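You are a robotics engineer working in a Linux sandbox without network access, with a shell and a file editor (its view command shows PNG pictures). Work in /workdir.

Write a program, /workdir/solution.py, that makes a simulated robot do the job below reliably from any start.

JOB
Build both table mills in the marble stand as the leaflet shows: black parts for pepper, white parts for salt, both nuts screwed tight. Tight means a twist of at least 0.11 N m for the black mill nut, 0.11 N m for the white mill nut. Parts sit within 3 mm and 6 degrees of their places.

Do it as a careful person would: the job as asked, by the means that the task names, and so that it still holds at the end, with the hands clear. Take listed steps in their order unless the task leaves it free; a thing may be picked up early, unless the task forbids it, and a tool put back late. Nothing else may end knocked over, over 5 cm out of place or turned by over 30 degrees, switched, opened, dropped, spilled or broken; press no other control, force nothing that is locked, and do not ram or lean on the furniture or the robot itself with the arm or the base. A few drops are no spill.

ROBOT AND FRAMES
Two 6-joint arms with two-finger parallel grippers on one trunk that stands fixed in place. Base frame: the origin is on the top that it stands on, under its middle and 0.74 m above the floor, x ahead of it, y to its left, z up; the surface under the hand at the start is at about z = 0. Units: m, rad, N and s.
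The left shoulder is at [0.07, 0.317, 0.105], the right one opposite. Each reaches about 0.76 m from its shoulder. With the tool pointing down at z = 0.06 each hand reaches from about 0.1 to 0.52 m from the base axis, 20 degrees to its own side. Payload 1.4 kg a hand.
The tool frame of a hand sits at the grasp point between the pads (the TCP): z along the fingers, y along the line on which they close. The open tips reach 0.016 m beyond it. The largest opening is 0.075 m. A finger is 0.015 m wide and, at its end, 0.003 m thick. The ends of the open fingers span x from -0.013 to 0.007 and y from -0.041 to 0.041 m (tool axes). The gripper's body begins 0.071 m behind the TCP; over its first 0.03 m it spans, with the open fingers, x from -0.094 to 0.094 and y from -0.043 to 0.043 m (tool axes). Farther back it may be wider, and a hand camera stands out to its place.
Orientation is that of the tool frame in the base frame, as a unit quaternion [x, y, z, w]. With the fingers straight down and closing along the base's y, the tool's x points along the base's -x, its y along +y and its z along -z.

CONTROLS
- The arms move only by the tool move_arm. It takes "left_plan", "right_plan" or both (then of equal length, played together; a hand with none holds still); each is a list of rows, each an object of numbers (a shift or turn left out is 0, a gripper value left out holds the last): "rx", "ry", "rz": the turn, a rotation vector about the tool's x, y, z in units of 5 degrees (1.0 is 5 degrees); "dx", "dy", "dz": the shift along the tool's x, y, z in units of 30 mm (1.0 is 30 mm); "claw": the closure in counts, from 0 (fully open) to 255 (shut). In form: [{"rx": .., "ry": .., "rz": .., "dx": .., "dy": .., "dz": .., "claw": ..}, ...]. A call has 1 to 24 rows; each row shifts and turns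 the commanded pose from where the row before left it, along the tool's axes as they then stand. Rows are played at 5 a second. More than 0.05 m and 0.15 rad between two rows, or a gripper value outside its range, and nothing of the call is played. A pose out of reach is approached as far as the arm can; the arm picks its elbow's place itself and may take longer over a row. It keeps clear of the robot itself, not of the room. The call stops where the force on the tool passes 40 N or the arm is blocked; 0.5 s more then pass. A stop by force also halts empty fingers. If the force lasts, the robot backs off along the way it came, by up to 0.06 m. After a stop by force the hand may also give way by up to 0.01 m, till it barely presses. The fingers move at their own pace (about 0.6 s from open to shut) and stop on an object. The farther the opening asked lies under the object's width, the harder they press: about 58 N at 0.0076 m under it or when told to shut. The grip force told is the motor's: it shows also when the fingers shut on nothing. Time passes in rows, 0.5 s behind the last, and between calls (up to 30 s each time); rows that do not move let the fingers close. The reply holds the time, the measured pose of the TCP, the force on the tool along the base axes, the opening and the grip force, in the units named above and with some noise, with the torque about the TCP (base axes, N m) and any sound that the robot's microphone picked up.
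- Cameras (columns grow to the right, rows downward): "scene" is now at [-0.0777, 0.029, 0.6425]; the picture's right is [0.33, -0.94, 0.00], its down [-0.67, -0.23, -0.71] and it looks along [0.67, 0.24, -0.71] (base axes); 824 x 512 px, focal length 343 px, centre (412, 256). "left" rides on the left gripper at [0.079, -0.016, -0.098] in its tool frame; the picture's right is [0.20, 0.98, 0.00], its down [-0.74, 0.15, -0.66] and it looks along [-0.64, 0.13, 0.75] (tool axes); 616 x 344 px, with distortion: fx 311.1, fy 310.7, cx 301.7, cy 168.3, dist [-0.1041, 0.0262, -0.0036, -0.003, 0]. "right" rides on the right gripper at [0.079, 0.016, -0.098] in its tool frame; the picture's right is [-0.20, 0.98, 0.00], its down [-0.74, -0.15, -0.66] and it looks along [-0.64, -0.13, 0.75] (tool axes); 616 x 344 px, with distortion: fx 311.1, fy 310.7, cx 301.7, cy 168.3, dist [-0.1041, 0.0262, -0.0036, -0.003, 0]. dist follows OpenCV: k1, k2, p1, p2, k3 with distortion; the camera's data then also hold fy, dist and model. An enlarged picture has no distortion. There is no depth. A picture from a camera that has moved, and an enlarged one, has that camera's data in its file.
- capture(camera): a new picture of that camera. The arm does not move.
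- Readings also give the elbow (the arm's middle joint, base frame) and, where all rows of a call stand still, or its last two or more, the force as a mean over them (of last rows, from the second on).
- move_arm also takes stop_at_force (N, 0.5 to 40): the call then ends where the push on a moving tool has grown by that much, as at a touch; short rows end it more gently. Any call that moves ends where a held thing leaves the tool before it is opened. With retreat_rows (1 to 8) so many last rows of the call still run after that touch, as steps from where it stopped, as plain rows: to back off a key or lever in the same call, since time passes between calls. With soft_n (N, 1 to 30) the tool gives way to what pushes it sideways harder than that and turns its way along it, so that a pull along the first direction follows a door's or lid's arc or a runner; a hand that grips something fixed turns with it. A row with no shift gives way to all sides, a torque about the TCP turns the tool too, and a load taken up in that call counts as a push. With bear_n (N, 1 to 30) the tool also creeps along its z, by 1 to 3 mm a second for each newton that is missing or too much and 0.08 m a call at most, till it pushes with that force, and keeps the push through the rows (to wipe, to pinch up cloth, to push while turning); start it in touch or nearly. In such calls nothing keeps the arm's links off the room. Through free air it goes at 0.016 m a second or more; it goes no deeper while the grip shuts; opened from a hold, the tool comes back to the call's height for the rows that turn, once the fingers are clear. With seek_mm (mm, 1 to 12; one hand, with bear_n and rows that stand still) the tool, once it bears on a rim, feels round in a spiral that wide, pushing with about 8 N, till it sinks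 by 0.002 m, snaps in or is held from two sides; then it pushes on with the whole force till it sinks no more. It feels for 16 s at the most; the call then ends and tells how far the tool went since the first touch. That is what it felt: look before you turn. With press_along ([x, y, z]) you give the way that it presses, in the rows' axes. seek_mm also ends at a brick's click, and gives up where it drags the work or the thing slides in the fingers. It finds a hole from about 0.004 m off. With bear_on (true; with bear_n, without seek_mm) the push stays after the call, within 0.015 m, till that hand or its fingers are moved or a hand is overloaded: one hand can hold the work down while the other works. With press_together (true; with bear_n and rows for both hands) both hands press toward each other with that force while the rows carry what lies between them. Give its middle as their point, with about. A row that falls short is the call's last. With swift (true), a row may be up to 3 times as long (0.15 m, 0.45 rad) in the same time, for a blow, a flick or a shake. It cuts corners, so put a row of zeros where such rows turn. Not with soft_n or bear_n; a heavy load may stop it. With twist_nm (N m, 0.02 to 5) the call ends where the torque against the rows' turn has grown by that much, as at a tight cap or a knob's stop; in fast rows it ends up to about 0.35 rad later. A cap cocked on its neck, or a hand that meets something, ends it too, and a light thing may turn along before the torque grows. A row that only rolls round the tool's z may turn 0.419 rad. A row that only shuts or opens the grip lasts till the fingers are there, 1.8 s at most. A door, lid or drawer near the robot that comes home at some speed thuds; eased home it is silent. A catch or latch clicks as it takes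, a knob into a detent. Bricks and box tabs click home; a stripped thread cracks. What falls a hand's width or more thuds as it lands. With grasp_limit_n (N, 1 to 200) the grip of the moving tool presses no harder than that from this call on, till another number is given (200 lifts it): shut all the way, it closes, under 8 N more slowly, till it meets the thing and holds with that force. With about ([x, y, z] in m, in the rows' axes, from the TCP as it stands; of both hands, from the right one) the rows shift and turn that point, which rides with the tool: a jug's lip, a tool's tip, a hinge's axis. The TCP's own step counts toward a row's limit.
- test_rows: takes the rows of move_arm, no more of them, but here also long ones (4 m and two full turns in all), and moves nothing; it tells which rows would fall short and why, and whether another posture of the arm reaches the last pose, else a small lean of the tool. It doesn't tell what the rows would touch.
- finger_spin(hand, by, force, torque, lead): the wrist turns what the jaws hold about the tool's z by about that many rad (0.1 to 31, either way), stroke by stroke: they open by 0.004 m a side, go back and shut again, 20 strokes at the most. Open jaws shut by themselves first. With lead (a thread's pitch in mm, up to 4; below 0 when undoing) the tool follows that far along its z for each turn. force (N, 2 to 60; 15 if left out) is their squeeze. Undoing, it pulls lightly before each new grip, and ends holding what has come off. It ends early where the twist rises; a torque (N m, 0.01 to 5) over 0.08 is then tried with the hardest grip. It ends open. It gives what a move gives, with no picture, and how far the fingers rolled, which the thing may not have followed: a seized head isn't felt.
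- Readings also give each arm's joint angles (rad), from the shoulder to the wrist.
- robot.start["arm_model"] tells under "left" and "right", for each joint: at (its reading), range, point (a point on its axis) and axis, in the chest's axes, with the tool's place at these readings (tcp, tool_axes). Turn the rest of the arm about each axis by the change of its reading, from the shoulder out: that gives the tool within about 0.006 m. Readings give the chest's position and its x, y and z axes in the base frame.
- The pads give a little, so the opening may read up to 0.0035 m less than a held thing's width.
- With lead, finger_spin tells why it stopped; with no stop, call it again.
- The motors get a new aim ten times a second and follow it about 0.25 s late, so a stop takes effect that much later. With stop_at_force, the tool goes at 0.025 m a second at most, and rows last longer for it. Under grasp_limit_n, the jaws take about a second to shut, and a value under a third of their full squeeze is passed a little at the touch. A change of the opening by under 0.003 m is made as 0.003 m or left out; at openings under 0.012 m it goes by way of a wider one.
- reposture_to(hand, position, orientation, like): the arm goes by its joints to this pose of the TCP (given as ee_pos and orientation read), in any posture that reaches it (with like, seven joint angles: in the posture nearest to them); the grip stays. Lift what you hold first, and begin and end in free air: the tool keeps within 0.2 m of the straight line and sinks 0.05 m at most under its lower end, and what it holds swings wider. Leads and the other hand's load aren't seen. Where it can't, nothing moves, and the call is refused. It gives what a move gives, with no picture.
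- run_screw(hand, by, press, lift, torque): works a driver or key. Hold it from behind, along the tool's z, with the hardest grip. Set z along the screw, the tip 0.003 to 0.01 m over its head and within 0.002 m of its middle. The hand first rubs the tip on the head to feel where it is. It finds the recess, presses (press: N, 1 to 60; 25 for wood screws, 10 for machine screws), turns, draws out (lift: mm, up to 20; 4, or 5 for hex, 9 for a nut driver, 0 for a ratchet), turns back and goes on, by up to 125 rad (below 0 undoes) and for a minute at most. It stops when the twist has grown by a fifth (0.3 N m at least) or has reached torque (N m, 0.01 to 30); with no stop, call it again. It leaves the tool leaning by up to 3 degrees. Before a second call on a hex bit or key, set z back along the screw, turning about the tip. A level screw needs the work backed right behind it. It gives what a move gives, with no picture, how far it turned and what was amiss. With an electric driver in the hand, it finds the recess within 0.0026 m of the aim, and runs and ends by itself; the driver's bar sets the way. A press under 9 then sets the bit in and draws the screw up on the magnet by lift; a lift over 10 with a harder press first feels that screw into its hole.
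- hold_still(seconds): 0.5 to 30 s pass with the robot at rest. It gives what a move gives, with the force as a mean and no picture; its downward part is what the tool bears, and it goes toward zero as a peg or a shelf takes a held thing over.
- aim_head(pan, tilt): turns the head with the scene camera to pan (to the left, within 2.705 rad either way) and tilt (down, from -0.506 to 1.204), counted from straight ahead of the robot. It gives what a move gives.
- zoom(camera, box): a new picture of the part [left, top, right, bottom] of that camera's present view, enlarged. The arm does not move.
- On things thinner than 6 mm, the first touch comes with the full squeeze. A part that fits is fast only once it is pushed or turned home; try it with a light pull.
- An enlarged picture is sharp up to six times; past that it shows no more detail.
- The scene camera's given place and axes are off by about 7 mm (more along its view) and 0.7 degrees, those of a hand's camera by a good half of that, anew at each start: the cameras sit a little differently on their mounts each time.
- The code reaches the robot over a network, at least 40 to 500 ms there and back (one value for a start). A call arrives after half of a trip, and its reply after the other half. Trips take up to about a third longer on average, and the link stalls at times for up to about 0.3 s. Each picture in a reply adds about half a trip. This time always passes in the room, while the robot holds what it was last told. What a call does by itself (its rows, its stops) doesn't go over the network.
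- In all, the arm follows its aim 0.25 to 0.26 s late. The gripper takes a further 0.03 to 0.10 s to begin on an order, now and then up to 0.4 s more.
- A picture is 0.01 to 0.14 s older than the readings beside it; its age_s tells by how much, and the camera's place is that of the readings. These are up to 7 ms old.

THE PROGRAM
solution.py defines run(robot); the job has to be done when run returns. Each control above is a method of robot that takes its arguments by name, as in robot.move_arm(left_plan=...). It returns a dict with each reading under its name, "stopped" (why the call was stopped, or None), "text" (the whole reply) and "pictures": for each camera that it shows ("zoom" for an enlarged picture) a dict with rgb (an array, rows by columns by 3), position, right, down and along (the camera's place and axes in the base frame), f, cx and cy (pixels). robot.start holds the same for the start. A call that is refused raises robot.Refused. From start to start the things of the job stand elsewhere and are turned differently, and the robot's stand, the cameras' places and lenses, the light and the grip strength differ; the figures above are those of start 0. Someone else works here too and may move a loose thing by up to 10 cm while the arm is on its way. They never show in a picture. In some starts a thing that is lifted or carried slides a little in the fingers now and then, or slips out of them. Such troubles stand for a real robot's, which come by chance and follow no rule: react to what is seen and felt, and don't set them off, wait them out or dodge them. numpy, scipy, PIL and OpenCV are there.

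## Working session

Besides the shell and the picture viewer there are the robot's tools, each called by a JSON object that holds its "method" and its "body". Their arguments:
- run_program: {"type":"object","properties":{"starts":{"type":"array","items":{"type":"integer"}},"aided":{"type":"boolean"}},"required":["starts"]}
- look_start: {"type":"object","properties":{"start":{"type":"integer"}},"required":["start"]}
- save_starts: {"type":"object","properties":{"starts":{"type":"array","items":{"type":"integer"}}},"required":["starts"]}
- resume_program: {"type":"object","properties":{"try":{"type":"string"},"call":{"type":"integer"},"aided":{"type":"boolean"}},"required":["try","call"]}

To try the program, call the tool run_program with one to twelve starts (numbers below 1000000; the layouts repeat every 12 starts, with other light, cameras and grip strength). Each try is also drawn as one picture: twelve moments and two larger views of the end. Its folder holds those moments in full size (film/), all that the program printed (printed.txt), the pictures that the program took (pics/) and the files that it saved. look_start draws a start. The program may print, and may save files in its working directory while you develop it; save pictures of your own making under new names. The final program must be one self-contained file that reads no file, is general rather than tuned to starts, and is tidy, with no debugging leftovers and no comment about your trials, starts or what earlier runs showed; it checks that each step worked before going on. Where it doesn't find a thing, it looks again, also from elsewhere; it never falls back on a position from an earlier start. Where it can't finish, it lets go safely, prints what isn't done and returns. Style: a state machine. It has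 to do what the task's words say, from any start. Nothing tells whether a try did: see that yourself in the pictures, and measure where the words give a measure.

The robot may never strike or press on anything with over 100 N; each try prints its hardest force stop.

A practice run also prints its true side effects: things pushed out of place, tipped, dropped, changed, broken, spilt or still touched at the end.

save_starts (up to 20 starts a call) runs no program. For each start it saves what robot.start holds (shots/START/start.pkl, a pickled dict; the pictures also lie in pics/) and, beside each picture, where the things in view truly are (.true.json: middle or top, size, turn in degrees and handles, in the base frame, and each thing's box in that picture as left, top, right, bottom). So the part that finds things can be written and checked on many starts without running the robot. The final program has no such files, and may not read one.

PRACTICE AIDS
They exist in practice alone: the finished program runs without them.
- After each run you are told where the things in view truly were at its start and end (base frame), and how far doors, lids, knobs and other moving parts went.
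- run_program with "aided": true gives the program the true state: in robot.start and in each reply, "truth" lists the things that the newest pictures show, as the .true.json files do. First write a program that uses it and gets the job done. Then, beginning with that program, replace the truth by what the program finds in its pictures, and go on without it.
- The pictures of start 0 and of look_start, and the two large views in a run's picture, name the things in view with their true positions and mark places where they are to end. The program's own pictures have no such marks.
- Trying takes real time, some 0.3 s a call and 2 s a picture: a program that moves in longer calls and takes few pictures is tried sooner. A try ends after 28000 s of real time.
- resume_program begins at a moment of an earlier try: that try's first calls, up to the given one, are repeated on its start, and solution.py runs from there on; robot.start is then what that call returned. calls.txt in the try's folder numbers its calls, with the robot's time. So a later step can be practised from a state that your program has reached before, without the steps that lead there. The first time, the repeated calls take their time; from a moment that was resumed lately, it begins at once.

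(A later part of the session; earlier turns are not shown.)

```bash
cd /workdir; ls dev; wc -l dev/p*.py dev/mill.py; cat solution.py
```

```text
__pycache__
build.sh
crops.py
dbg.py
e1.py
e2.py
e3.py
ed.py
emu.py
exp_aided1.py
g.sh
geo.py
gr.py
hc.py
kin0.py
lay.py
lg.sh
lib0.py
mill.py
mont.py
ov.py
ovs.py
p1_base.py
p2_vision.py
p3_arm.py
p4_world.py
p5_survey.py
p6_plan.py
p7_scout.py
p8_pick.py
p9_fit.py
p9_job.py
pics.py
rec.py
rep.py
show.py
sm.py
stub.py
t1.py
t10.py
t11.py
t12.py
t13.py
t14.py
t15.py
t16.py
t17.py
t18.py
t19.py
t2.py
t20.py
t21.py
t3.py
t4.py
t5.py
t6.py
t7.py
t8.py
t9.py
vt.py
   121 dev/p1_base.py
   450 dev/p2_vision.py
   317 dev/p3_arm.py
   145 dev/p4_world.py
   285 dev/p5_survey.py
   147 dev/p6_plan.py
    89 dev/p7_scout.py
   239 dev/p8_pick.py
   365 dev/p9_fit.py
   177 dev/p9_job.py
    16 dev/pics.py
  2335 dev/mill.py
  4686 total
import sys; sys.path.insert(0,'/workdir/dev')
import mill, dbg
dbg.OPT.update(pkl=True,snap=True,cap=1700)
def run(robot):
    try: mill.run(robot)
    except RuntimeError as e: print(repr(e))
    finally: print(dbg.now(),'END')
```

```bash
cd /workdir/dev; cat p1_base.py p2_vision.py
```

```text
"""Builds a pepper mill and a salt mill in their marble stand.

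The left hand assembles. The right hand fetches what the left cannot reach and lends its camera
for a view from the side. Lengths are in m and angles in rad, unless a name or a note says mm.
"""
import itertools

import cv2
import numpy as np
from scipy import ndimage
from scipy.linalg import block_diag
from scipy.sparse.csgraph import shortest_path
from scipy.spatial import ConvexHull
from scipy.spatial.distance import cdist
from scipy.spatial.transform import Rotation

MM = 0.001
UP = np.array([0.0, 0.0, 1.0])


class Trouble(Exception):
    """A step did not work; the state machine decides what is tried next."""


# ---------------------------------------------------------------------------------- geometry

def vec(*values):
    return np.array(values, float)


def norm(v):
    return np.sqrt(np.einsum("...i,...i", v, v))


def unit(v):
    return v / np.maximum(norm(v), 1e-12)[..., None]


def wrap(angle):
    return (angle + np.pi) % (2 * np.pi) - np.pi


def level(angle):
    """The level direction with this bearing."""
    return vec(np.cos(angle), np.sin(angle), 0.0)


def bearing(v):
    return np.arctan2(v[..., 1], v[..., 0])


def at_height(point, z):
    return vec(point[0], point[1], z)


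def grid(*ranges):
    return [values.ravel() for values in np.meshgrid(*ranges, indexing="ij")]


def rot(rotvec):
    return Rotation.from_rotvec(rotvec).as_matrix()


def rotvec_of(matrix):
    return Rotation.from_matrix(matrix).as_rotvec()


def angle_between(a, b):
    return np.arctan2(norm(np.cross(a, b)), np.sum(a * b, axis=-1))


def turn_onto(a, b):
    """The shortest turn that takes direction a to direction b, as a rotation vector."""
    axis = np.cross(a, b)
    if norm(axis) < 1e-9:
        axis = np.cross(a, vec(0.6, 0.8, 0.0))
    return unit(axis) * angle_between(a, b)


def lopsided(way, along, across):
    """An ellipsoid, as a matrix, that reaches `along` this way and `across` all others."""
    return across * np.eye(3) + (along - across) * np.outer(unit(way), unit(way))


class Pose:
    """A place p and axes R (as columns)."""

    def __init__(self, p, R=None):
        self.p = np.array(p, float)
        self.R = np.eye(3) if R is None else np.array(R, float)

    @staticmethod
    def along(p, axis):
        return Pose(p, rot(turn_onto(UP, axis)))

    @property
    def axis(self):
        return self.R[:, 2]

    def point(self, local):
        return np.asarray(local) @ self.R.T + self.p

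    def local(self, points):
        return (np.asarray(points) - self.p) @ self.R

    def on_axis(self, height):
        return self.p + self.axis * height

    def __mul__(self, other):
        return Pose(self.point(other.p), self.R @ other.R)

    def inverse(self):
        return Pose(-self.p @ self.R, self.R.T)

    def shifted(self, shift):
        return Pose(self.p + shift, self.R)

    def turned(self, rotvec, about):
        R = rot(rotvec)
        return Pose(about + R @ (self.p - about), R @ self.R)


# ---------------------------------------------------------------------------------- pictures

class View:
    """An undistorted picture with its camera."""

    BINS = 8
    CHANNELS = np.float32([[0.33, 0.34, 0.33], [0.7, 0.0, -0.7], [-0.4, 0.8, -0.4]])

    def __init__(self, picture):
        self.rgb = np.asarray(picture["rgb"], np.float32)
        self.size = vec(self.rgb.shape[1], self.rgb.shape[0])
        self.eye = np.array(picture["position"], float)
        self.axes = np.array([picture[k] for k in ("right", "down", "along")], float)
        self.f = float(picture["f"])
        self.centre = vec(picture["cx"], picture["cy"]) - 0.5
        self._cache = {}

    def project(self, points):
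        c = (np.asarray(points) - self.eye) @ self.axes.T
        return self.centre + self.f * c[..., :2] / np.maximum(c[..., 2:], 1e-3)

    def depth(self, points):
        return (np.asarray(points) - self.eye) @ self.axes[2]

    def ray(self, pixels):
        xy = (np.asarray(pixels) - self.centre) / self.f
        return xy @ self.axes[:2] + self.axes[2]

    def on_plane(self, pixels, z=0.0):
        ray = self.ray(pixels)
        return self.eye + ray * (z - self.eye[2]) / np.minimum(ray[..., 2:], -1e-3)

    def holds(self, pixels, border=3):
        return np.all((pixels > border) & (pixels < self.size - 1 - border), axis=-1)

    @staticmethod
    def sample(image, pixels):
        """The image's values at pixels of any array shape."""
        flat = np.asarray(pixels, np.float32).reshape(-1, 2)
        grid = np.zeros((len(flat) // 1024 + 1, 1024, 2), np.float32)
        grid.reshape(-1, 2)[:len(flat)] = flat
        values = cv2.remap(image, grid, None, cv2.INTER_LINEAR, borderMode=cv2.BORDER_REPLICATE)
        return values.reshape((-1,) + image.shape[2:])[:len(flat)].reshape(pixels.shape[:-1] + image.shape[2:])

    def slopes(self, blur):
        """Slopes of brightness and colour along columns and rows, in units of the picture's grain."""
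        if ("slopes", blur) not in self._cache:
            smooth = cv2.GaussianBlur(cv2.transform(self.rgb, self.CHANNELS), (0, 0), blur)
            gx, gy = (cv2.Sobel(smooth, cv2.CV_32F, *order, ksize=1, scale=0.5) for order in ((1, 0), (0, 1)))
            grain = np.percentile(np.abs(gx[::7, ::7]), 40, axis=(0, 1)) * 1.9
            scale = np.diag(1 / np.maximum(grain, 0.3 / blur))
            self._cache["slopes", blur] = cv2.transform(gx, scale), cv2.transform(gy, scale)
        return self._cache["slopes", blur]

    @staticmethod
    def edge_worth(across, along):
        """0 to 1: how surely slopes across and along a line mean an edge on that line."""
        strength = np.maximum(norm(across) - 0.8 * norm(along), 0.0)
        return strength ** 2 / (strength ** 2 + 9.0)

    def edge_maps(self):
        """For each direction of the normal, a half-size map of the edges' worth."""
        if "maps" not in self._cache:
            gx, gy = (g[::2, ::2].copy() for g in self.slopes(1.6))
            angles = np.float32(np.arange(self.BINS) * np.pi / self.BINS)
            worth = [self.edge_worth(gx * c + gy * s, gy * c - gx * s).astype(np.float32)
                     for c, s in zip(np.cos(angles), np.sin(angles))]
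            self._cache["maps"] = [cv2.GaussianBlur(w, (0, 0), 0.7) for w in worth]
        return self._cache["maps"]

    def edge_profiles(self, pixels, normals, offsets, blur):
        """The worth of an edge at each offset along each normal."""
        tangents = normals[:, ::-1] * (-1, 1)
        spots = (pixels[:, None, None] + normals[:, None, None] * offsets[None, :, None, None]
                 + tangents[:, None, None] * vec(-2.5, 0.0, 2.5)[None, None, :, None])
        gx, gy = (self.sample(g, spots).mean(axis=2) for g in self.slopes(blur))
        nx, ny = normals[:, :1, None], normals[:, 1:, None]
        across, along = gx * nx + gy * ny, gy * nx - gx * ny
        return self.edge_worth(across, along), norm(across)


# ---------------------------------------------------------------------------------- shapes

def circle(x, y, z, radius):
    return [(x + radius * np.cos(t), y + radius * np.sin(t), z) for t in np.linspace(0, 2 * np.pi, 41)]


class Turned:
    """A solid of revolution about its z. Its outlines are lists of (radius, height) in mm.

    `walls` give a silhouette, `rims` show as circles; each ends with a weight, below 0 where no edge should be. `section` is a
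    list of polygons of the solid, for what it hides. `drums` (radius, bottom, top) enclose it.
    The band `face` (bottom, top, radius) shows its colour.
    """

    CELL = 0.25 * MM

    def __init__(self, section, walls, rims, drums=None, face=None, reversible=False):
        self.section, self.walls, self.rims, self.reversible = section, walls, rims, reversible
        self.radius, self.height = np.vstack(section).max(axis=0) * MM
        self.drums = drums or [(self.radius / MM, 0, self.height / MM)]
        self.face = vec(*face) * MM if face else vec(0.3 * self.height, 0.97 * self.height, 0.85 * self.radius)
        self.hulls = np.array([circle(0, 0, z0, r)[::2] + circle(0, 0, z1, r)[::2] for r, z0, z1 in self.drums]) * MM
        self.corners = self.hulls.reshape(-1, 3)
        solid = np.zeros((int(self.height / self.CELL) + 4, int(self.radius / self.CELL) + 4), np.uint8)
        for polygon in section:
            cv2.fillPoly(solid, [np.round(np.array(polygon) * MM / self.CELL + (0, 1)).astype(np.int32)], 1)
        self.solid = cv2.erode(solid, np.ones((5, 5), np.uint8)) > 0

    def topped(self, other, lift):
        """This solid with another one on its axis, `lift` higher."""
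        dz = lift / MM
        return Turned(self.section + [[(r, z + dz) for r, z in polygon] for polygon in other.section],
                      self.walls + [(r0, z0 + dz, r1, z1 + dz, w) for r0, z0, r1, z1, w in other.walls],
                      self.rims + [(r, z + dz, w) for r, z, w in other.rims],
                      self.drums + [(r, z0 + dz, z1 + dz) for r, z0, z1 in other.drums])

    def gap(self, pose, points):
        """How far the points lie outside."""
        local = pose.local(points)
        r, z0, z1 = np.transpose(self.drums) * MM
        out, z = norm(local[..., None, :2]) - r, local[..., 2:]
        over = np.maximum(z0 - z, z - z1)
        return (np.hypot(np.maximum(out, 0), np.maximum(over, 0)) + np.minimum(np.maximum(out, over), 0)).min(axis=-1)

    def hides(self, pose, points, eye):
        """Which of the points this solid hides from the eye."""
        start = pose.local(points)
        ray = unit(pose.local(eye) - start)
        flat = np.maximum(norm(ray[:, :2]), 1e-3)
        nearest = -np.sum(start[:, :2] * ray[:, :2], axis=1) / flat ** 2
        inside = np.sqrt(np.maximum(self.radius ** 2 - norm(start[:, :2] + ray[:, :2] * nearest[:, None]) ** 2, 0)) / flat
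        ends = np.sort((vec(0, self.height) - start[:, 2:]) / (ray[:, 2:] + 1e-9), axis=1)
        enters = np.maximum(np.maximum(nearest - inside, ends[:, 0]), 0)
        leaves = np.minimum(np.minimum(nearest + inside, ends[:, 1]), norm(pose.local(eye) - start))
        steps = np.linspace(enters, np.maximum(leaves, enters), 64, axis=1)
        x, y, z = (start[:, k, None] + ray[:, k, None] * steps for k in range(3))
        column = np.minimum(np.sqrt(x * x + y * y) / self.CELL, self.solid.shape[1] - 1)
        row = np.clip(z / self.CELL + 1.5, 0, self.solid.shape[0] - 1)
        return self.solid[row.astype(int), column.astype(int)].any(axis=1)

    def edges(self, pose, eye, spacing):
        """Points on the edges that the eye sees, with their directions, weights and line numbers."""
        seen_from = pose.local(eye)
        distance, facing = np.hypot(*seen_from[:2]) + 1e-9, bearing(seen_from)
        lines = []
        for number, (r, z, weight) in enumerate(self.rims):
            t = np.linspace(0, 2 * np.pi, max(12, int(2 * np.pi * r * MM / spacing)), endpoint=False)
            c, s = np.cos(t), np.sin(t)
            lines.append((np.c_[r * c, r * s, z + 0 * t] * MM, np.c_[-s, c, 0 * t], weight, number))
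        for number, (r0, z0, r1, z1, weight) in enumerate(self.walls, len(self.rims)):
            cosine = (r0 * MM + (r1 - r0) / (z1 - z0) * (seen_from[2] - z0 * MM)) / distance
            if abs(cosine) < 1:
                count = max(2, int(abs(z1 - z0) * MM / spacing))
                t = (np.arange(count)[:, None] + 0.5) / count
                for side in (-1, 1):
                    out = level(facing + side * np.arccos(cosine))
                    a, b = (out * r0 + UP * z0) * MM, (out * r1 + UP * z1) * MM
                    lines.append((a + (b - a) * t, unit(b - a) + 0 * t, weight, number))
        return visible_edges(self, pose, eye, lines)


def drum(radius, height):
    return Turned([[(0, 0), (radius, 0), (radius, height), (0, height)]], [], [])


def visible_edges(shape, pose, eye, lines):
    points = pose.point(np.vstack([line[0] for line in lines]))
    tangents = np.vstack([line[1] for line in lines]) @ pose.R.T
    weights, numbers = (np.concatenate([np.full(len(line[0]), line[k]) for line in lines]) for k in (2, 3))
    shown = ~shape.hides(pose, points, eye)
    return points[shown], tangents[shown], weights[shown], numbers[shown]


class Block:
    """A convex solid, given by its corners, with `lines` (corners, weight) that show as edges; all in mm."""

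    def __init__(self, corners, lines=()):
        self.corners = np.array(corners, float) * MM
        self.hulls = self.corners[None]
        self.lines = [(np.array(line, float) * MM, weight) for line, weight in lines]
        self.planes = np.unique(ConvexHull(self.corners).equations.round(6), axis=0)
        self.radius, self.height = norm(self.corners[:, :2]).max(), self.corners[:, 2].max()

    @staticmethod
    def slab(length, width, height, lines=()):
        ring = [(x * length / 2, y * width / 2) for x, y in ((-1, -1), (1, -1), (1, 1), (-1, 1), (-1, -1))]
        top, foot = ([(x, y, z) for x, y in ring] for z in (height, 0))
        return Block(top + foot, [(top, 1.0), (foot, 0.3), *lines])

    def gap(self, pose, points):
        """How far the points lie outside, at the least."""
        return (pose.local(points) @ self.planes[:, :3].T + self.planes[:, 3]).max(axis=-1)

    def hides(self, pose, points, eye):
        start = pose.local(points)
        outside = start @ self.planes[:, :3].T + self.planes[:, 3] + 0.2 * MM
        closing = (pose.local(eye) - start) @ self.planes[:, :3].T
        crossing = -outside / np.where(np.abs(closing) < 1e-12, 1e-12, closing)
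        enters = np.where(closing < 0, crossing, 0.0).max(axis=1)
        leaves = np.where(closing >= 0, crossing, 1.0).min(axis=1)
        return enters < leaves

    def edges(self, pose, eye, spacing):
        lines = []
        for number, (corners, weight) in enumerate(self.lines):
            for a, b in zip(corners, corners[1:]):
                count = max(1, int(norm(b - a) / spacing))
                t = (np.arange(count)[:, None] + 0.5) / count
                lines.append((a + (b - a) * t, unit(b - a) + 0 * t, weight, number))
        return visible_edges(self, pose, eye, lines)


class Balls:
    """A solid made of balls."""

    AROUND = unit(np.array([way for way in itertools.product((-1.0, 0.0, 1.0), repeat=3) if any(way)]))

    def __init__(self, centres, radii):
        self.centres, self.radii = centres, radii
        self.hulls = centres[:, None] + radii[:, None, None] * self.AROUND
        self.corners = self.hulls.reshape(-1, 3)

    def gap(self, pose, points):
        return (cdist(pose.local(points), self.centres) - self.radii).min(axis=1)

    @staticmethod
    def cover(centres, radii, points, eye):
        ray, toward = eye - points, centres - points[:, None]
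        share = np.clip(np.sum(toward * ray[:, None], axis=-1) / np.sum(ray * ray, axis=-1)[:, None], 0, 1)
        return (norm(toward - share[..., None] * ray[:, None]) < radii).any(axis=1)

    def hides(self, pose, points, eye):
        return self.cover(self.centres, self.radii, pose.local(points), pose.local(eye))


def fingertips(opening):
    """The outlines of both fingertips as the hand's own camera sees them, in the tool's frame."""
    back = [(6, 2.9, 15.5), (6.6, 3.8, 9.6), (7.2, 4.5, 2.6), (8, 5.1, -5.4), (8, 8.4, -17.4)]
    pad = [(5.4, 0.15, 15), (-4.5, 0.15, 15), (-13.3, 0.15, 4.6), (-26, 0.15, -11.4)]
    lines = [([(x, side * (opening / MM / 2 + y), z) for x, y, z in line], 1.0)
             for side in (-1, 1) for line in (back, pad)]
    return Block(PALM.corners / MM, lines)


def finger(side):
    """One finger as two blocks, in the tool's frame but with its pad on y = 0; the first has its outlines."""
    end = [(-36, -18, 7), (-13.3, 4.6, 4.5), (-5.3, 15.8, 3), (5.8, 15.8, 3), (7.2, 2.6, 4.5), (8.2, -18, 8.5)]
    root = [(8.5, -18, 9), (-38, -18, 7), (9, -45, 30), (-95, -50, 20), (9, -70, 30), (-95, -70, 20)]
    faces = [[[(x, side * thickness * outer, z) for x, z, thickness in piece] for outer in (0, 1)] for piece in (end, root)]
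    return [Block(faces[0][0] + faces[0][1], [(face, 1.0) for face in faces[0]]), Block(faces[1][0] + faces[1][1])]


FINGERS = {side: finger(side) for side in (-1, 1)}
PALM = Block(list(itertools.product((-95, 12), (-45, 45), (-85, -60))))


def finger_pair(near, opening):
    """The outlines of both fingers' ends, in the tool's frame, as they look from the side `near`."""
    lines = [(line / MM + (0, side * opening / MM / 2, 0), weight) for side in (near, -near) for line, weight in FINGERS[side][0].lines]
    return Block(np.vstack([line for line, _ in lines[:2]]), lines[:3])


# The inner ends of the plates that the arms stand on, in the base frame.
PLATES = Block([(x, y, z) for x in (24, 96) for y in (-300, 300) for z in (0, 2)],
               [([(x, side * y, 2) for x, y in ((24, 265), (24, 205), (29, 200), (91, 200), (96, 205), (96, 250))], 1.0)
                for side in (-1, 1)]
               + [(circle(x, y, 2, 3)[::5], 1.0) for x in (40, 80) for y in (-250, -210, 210, 250)])
# The stand's wells lie along its x; its labels lie toward -y.
WELLS = [vec(x, 0.008, 0.012) for x in (-0.055, 0.055)]
LABELS = [vec(x, -0.037, 0.026) for x in (-0.055, 0.055)]
STAND = Block.slab(210, 100, 26, [(circle(x, 8, 26, 29.3), 1.5) for x in (-55, 55)])
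PEGS = [vec(x, 0.0, 0.009) for x in (-0.081, -0.027, 0.027, 0.081)]
BOARD = Block.slab(210, 44, 9)
PEG = Block.slab(5, 5, 11)
SHAPES = {
    "jar": Turned(
        [[(0, 0), (25, 0), (28, 4), (25.7, 88), (25.5, 90), (20.8, 90), (20.8, 100), (19.8, 102), (17.7, 102),
          (17.5, 96), (3, 96), (3, 146.5), (1.8, 148), (0, 148)]],
        [(27.6, 6, 25.4, 84, 0.3), (20.8, 91, 20.7, 100, 1), (3, 97, 3, 139, 1), (2.75, 140, 2.75, 146.3, 2)],
        [(25.5, 90, 1), (25.6, 87.8, 0.4), (19.8, 102, 0.7), (17.7, 102, 0.7), (20.8, 90, 0.3), (17.5, 96, 0.3),
         (27, 1, 0.3), (1.9, 148, 1)],
        [(28, 0, 90), (21, 90, 102), (3, 102, 148)], (90, 102, 19.5)),
    "spring": Turned(
        [[(4.8, 0), (6.3, 0), (6.3, 16), (4.8, 16)]],
        [(6.2, 1, 6.2, 15, 1)],
        [(6.15, 0.5, 1), (6.15, 15.5, 1), (4.72, 15.8, 0.7), (4.72, 0.2, 0.7)], reversible=True),
    "ring": Turned(
        [[(13, 0), (16.3, 0), (17, 23), (16.3, 24), (13, 24)]],
        [(16.75, 1, 16.9, 23, 1)],
        [(16.6, 0.4, 1), (16.9, 23.4, 1), (13, 24, 1), (13, 0, 1)], reversible=True),
    "cone": Turned(
        [[(3.6, 0), (8.2, 0), (11.7, 10), (11.7, 19), (9, 20), (3.6, 20)]],
        [(8.65, 0.5, 11.8, 10, 1), (11.8, 10, 11.8, 18.5, 1)],
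        [(8.35, 0, 1), (11.8, 10, 0.3), (11.75, 19, 0.7), (3.65, 20, 1.5), (3.65, 0, 1.5)]),
    "crown": Turned(
        [[(22, 0), (25.7, 0), (27, 48), (25.6, 50), (3.7, 50), (3.7, 44), (22, 44)]],
        [(25.7, 1, 27, 47, 1)],
        [(25.5, 0.3, 0.5), (25.7, 50, 1), (26.9, 48, 0.3), (3.7, 50, 3), (22, 0, 0.5)], face=(46, 50, 18)),
    "nut": Turned(
        [[(0, 12), (3.2, 12), (3.2, 0), (12.3, 0), (13, 1), (13, 14.5), (11, 17), (0, 17)]],
        [(13.05, 1, 13.05, 14.5, 1)],
        [(12.6, 0.4, 1), (13.05, 14.5, 0.3), (11.05, 17, 1), (3.2, 0, 1.5)]),
}
# Seen from the side, any coil of a spring might pass for its end: the end has no edges below it.
SPRING_END = Turned(SHAPES["spring"].section, [(6.2, 0.3, 6.2, 15, 1)],
                    [(6.15, 0.1, 1), (6.15, 1.5, 1), (6.15, 15.5, 1), (4.72, 15.8, 0.7), (6.15, -1.7, -0.4), (6.15, -3.3, -0.4)])
SEATS = {"jar": 0.0, "spring": 0.096, "ring": 0.096, "cone": 0.112, "crown": 0.090, "nut": 0.140}


# ---------------------------------------------------------------------------------- fitting

class Fit:
    """Lays a shape's edges onto those of a picture, starting from a guessed pose.

    `spread` (m) and `tilt` (rad) tell how far off the guess may be: each is one size, one for each
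    base axis, or an ellipsoid. `screens` are (shape, pose) pairs that may stand in front. `span`
    limits the edges that count to these heights of the shape. It tilts about its middle, or about
    the height `pivot`.
    """

    def __init__(self, view, shape, guess, spread, tilt=0.05, screens=(), span=None, pivot=None):
        self.view, self.shape, self.guess, self.span = view, shape, guess, span
        outline = shape.edges(guess, view.eye, shape.radius / 3)[0]
        outline = np.vstack([outline, guess.point(shape.corners[::3] * (1.05, 1.05, 1.0))])
        self.screens = [(solid, place) for solid, place in screens if solid.hides(place, outline, view.eye).any()]
        height = np.mean(span) if span else max(shape.height, 0) / 2
        self.pivot_height = height if pivot is None else pivot
        self.pivot, middle = guess.on_axis(self.pivot_height), guess.on_axis(height)
        self.pose, self.score, self.share, self.whole_weight = guess, 0.0, 0.0, 1.0
        self.scale = view.f / max(view.depth(middle), 0.02)
        self.spacing = np.clip(shape.radius * self.scale / 14, 2, 6) / self.scale
        spread, tilt = (size if np.ndim(size) == 2 else np.eye(3) * size for size in (spread, tilt))
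        self.prior = np.linalg.inv(block_diag(spread @ spread, tilt @ tilt))
        sight = unit(middle - view.eye)
        self.deeper = sight / np.sqrt(sight @ self.prior[:3, :3] @ sight)
        to_pixels = self.scale * (view.axes[:2] - np.outer((view.project(middle) - view.centre) / view.f, view.axes[2]))
        self.scatter = to_pixels @ spread @ spread @ to_pixels.T

    def edges(self, pose):
        points, tangents, weights, numbers = self.shape.edges(pose, self.view.eye, self.spacing)
        keep = np.ones(len(points), bool)
        if self.span:
            heights = pose.local(points)[:, 2]
            keep &= (heights >= self.span[0]) & (heights <= self.span[1])
        self.whole_weight = weights[keep].clip(0).sum()
        for shape, place in self.screens:
            keep &= ~shape.hides(place, points, self.view.eye)
        return points[keep], tangents[keep], weights[keep], numbers[keep]

    def in_picture(self, points, tangents):
        pixels = self.view.project(points)
        run = unit(self.view.project(points + tangents * 1e-4) - pixels)
        return pixels, run[:, ::-1] * (1, -1)

    def starts(self, guess, count):
        """The likeliest shifts of a guess across the line of sight."""
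        points, tangents, weights, _ = self.edges(guess)
        reach = int(np.clip(1.25 * np.sqrt(self.scatter.diagonal().max()), 2, 130))
        pixels, normals = self.in_picture(points, tangents)
        bins = np.round(bearing(normals) / np.pi * View.BINS).astype(int) % View.BINS
        maps = [np.pad(m, 2 * reach + 1, constant_values=0.12) for m in self.view.edge_maps()]
        total = np.zeros((2 * reach + 1,) * 2, np.float32)
        near = self.view.holds(pixels, -2 * reach + 2)
        for (x, y), k, weight in zip(np.round(pixels[near] / 2).astype(int) + reach + 1, bins[near], weights[near]):
            total += np.float32(weight) * maps[k][y:y + 2 * reach + 1, x:x + 2 * reach + 1]
        shifts = 2.0 * np.stack(np.meshgrid(*[np.arange(-reach, reach + 1)] * 2), axis=-1)
        total = total / max(weights[near].clip(0).sum(), 1e-6) - 0.006 * np.sum(shifts @ np.linalg.inv(self.scatter) * shifts, axis=-1)
        rows, columns = np.nonzero(total == ndimage.maximum_filter(total, 5))
        best = np.argsort(-total[rows, columns])[:count]
        return [guess.shifted(shifts[rows[i], columns[i]] @ self.view.axes[:2] / self.scale) for i in best]

    def error(self, pose):
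        return np.r_[pose.on_axis(self.pivot_height) - self.pivot, rotvec_of(pose.R @ self.guess.R.T)]

    def refine(self, pose, slacks=(5, 4, 3, 2.2, 1.6, 1.2, 1.0, 1.0)):
        """Draws the edges, round by round, to the picture's edges within a shrinking slack (px)."""
        for round_number, slack in enumerate(slacks):
            if round_number % 3 == 0:
                points, tangents, weights, _ = self.edges(pose)
                local, runs = pose.local(points), tangents @ pose.R
            points = pose.point(local)
            pixels, normals = self.in_picture(points, runs @ pose.R.T)
            offsets = np.linspace(-2.5, 2.5, 21) * slack
            worth, strength = self.view.edge_profiles(pixels, normals, offsets, 1.6 if slack > 2 else 1.1)
            crest = (strength / (ndimage.maximum_filter1d(strength, int(8 / slack) * 2 + 1, axis=1) + 1e-6)) ** 6
            belief = worth * crest * np.exp(-0.5 * (offsets / slack) ** 2)
            mass = belief.sum(axis=1) + 1e-9
            misses = belief @ offsets / mass
            trust = belief.max(axis=1)
            trust = weights.clip(0) * self.view.holds(pixels) * trust / (trust + 0.15) / (6 * (slack ** 2 + 0.5))
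            pivot = pose.on_axis(self.pivot_height)
            pull = (self.view.f * normals @ self.view.axes[:2]
                    - np.sum(normals * (pixels - self.view.centre), axis=1)[:, None] * self.view.axes[2])
            pull /= self.view.depth(points)[:, None]
            J = np.c_[pull, np.cross(points - pivot, pull)]
            step = np.linalg.solve(J.T @ (J * trust[:, None]) + self.prior,
                                   1.3 * J.T @ (trust * misses) - self.prior @ self.error(pose))
            pose = pose.turned(step[3:], pivot).shifted(step[:3])
        return pose

    def rate(self, pose):
        """The share of the edges that the picture bears out, and the share that is in view."""
        points, tangents, weights, _ = self.edges(pose)
        pixels, normals = self.in_picture(points, tangents)
        shown = self.view.holds(pixels)
        weight = weights[shown].clip(0).sum()
        if np.sum(weights[shown] > 0) < 8:
            return 0.0, 0.0
        worth, strength = self.view.edge_profiles(pixels, normals, np.arange(-4.0, 5.0), 1.1)
        worth = worth[:, 3:6].max(axis=1) * (strength[:, 3:6].max(axis=1) / (strength.max(axis=1) + 1e-6)) ** 2
        return max(worth[shown] @ weights[shown] / weight, 0.0), weight / self.whole_weight

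    @property
    def evidence(self):
        """The score, raised for a shape that explains much: for choosing among shapes."""
        return self.score * min(1.0, 0.4 + self.share) + 0.06 * np.log(self.score * self.share * self.whole_weight * self.spacing / 0.1 + 1e-3)

    def skin(self):
        """Points of the shape's upper part that the picture shows."""
        low, high, radius = self.shape.face
        points = self.pose.point([p for z in np.linspace(low, high, 5) for p in circle(0, 0, z, radius)[::2]])
        for shape, place in self.screens:
            points = points[~shape.hides(place, points, self.view.eye)]
        return points if len(points) else self.pose.p[None]

    def paleness(self):
        """How bright the shape is in blue, against what lies around it."""
        around = self.pose.on_axis(self.shape.height / 4) + circle(0, 0, 0, self.shape.radius + 0.025)
        own, other = (self.view.sample(self.view.rgb, self.view.project(points))[:, 2] for points in (self.skin(), around))
        return np.percentile(own, 70) / (np.percentile(other, 60) + 1)

    def run(self, tries=3):
        """Searches and refines; with no tries, only refines the guess."""
        points = self.edges(self.guess)[0]
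        if len(points) < 8:
            return self
        growth = np.ptp(self.view.project(points + self.deeper) - self.view.project(points), axis=0).max()
        guesses = [self.guess.shifted(k * self.deeper) for k in ((0, -1.3, 1.3) if growth > 8 else (0,))]
        best = -np.inf
        for start in [start for guess in guesses for start in self.starts(guess, tries)] or [self.guess]:
            pose = self.refine(start)
            score, share = self.rate(pose)
            error = self.error(pose)
            merit = score * share ** 0.3 - 0.004 * error @ self.prior @ error
            if merit > best:
                best, self.pose, self.score, self.share = merit, pose, score, share
        return self
```

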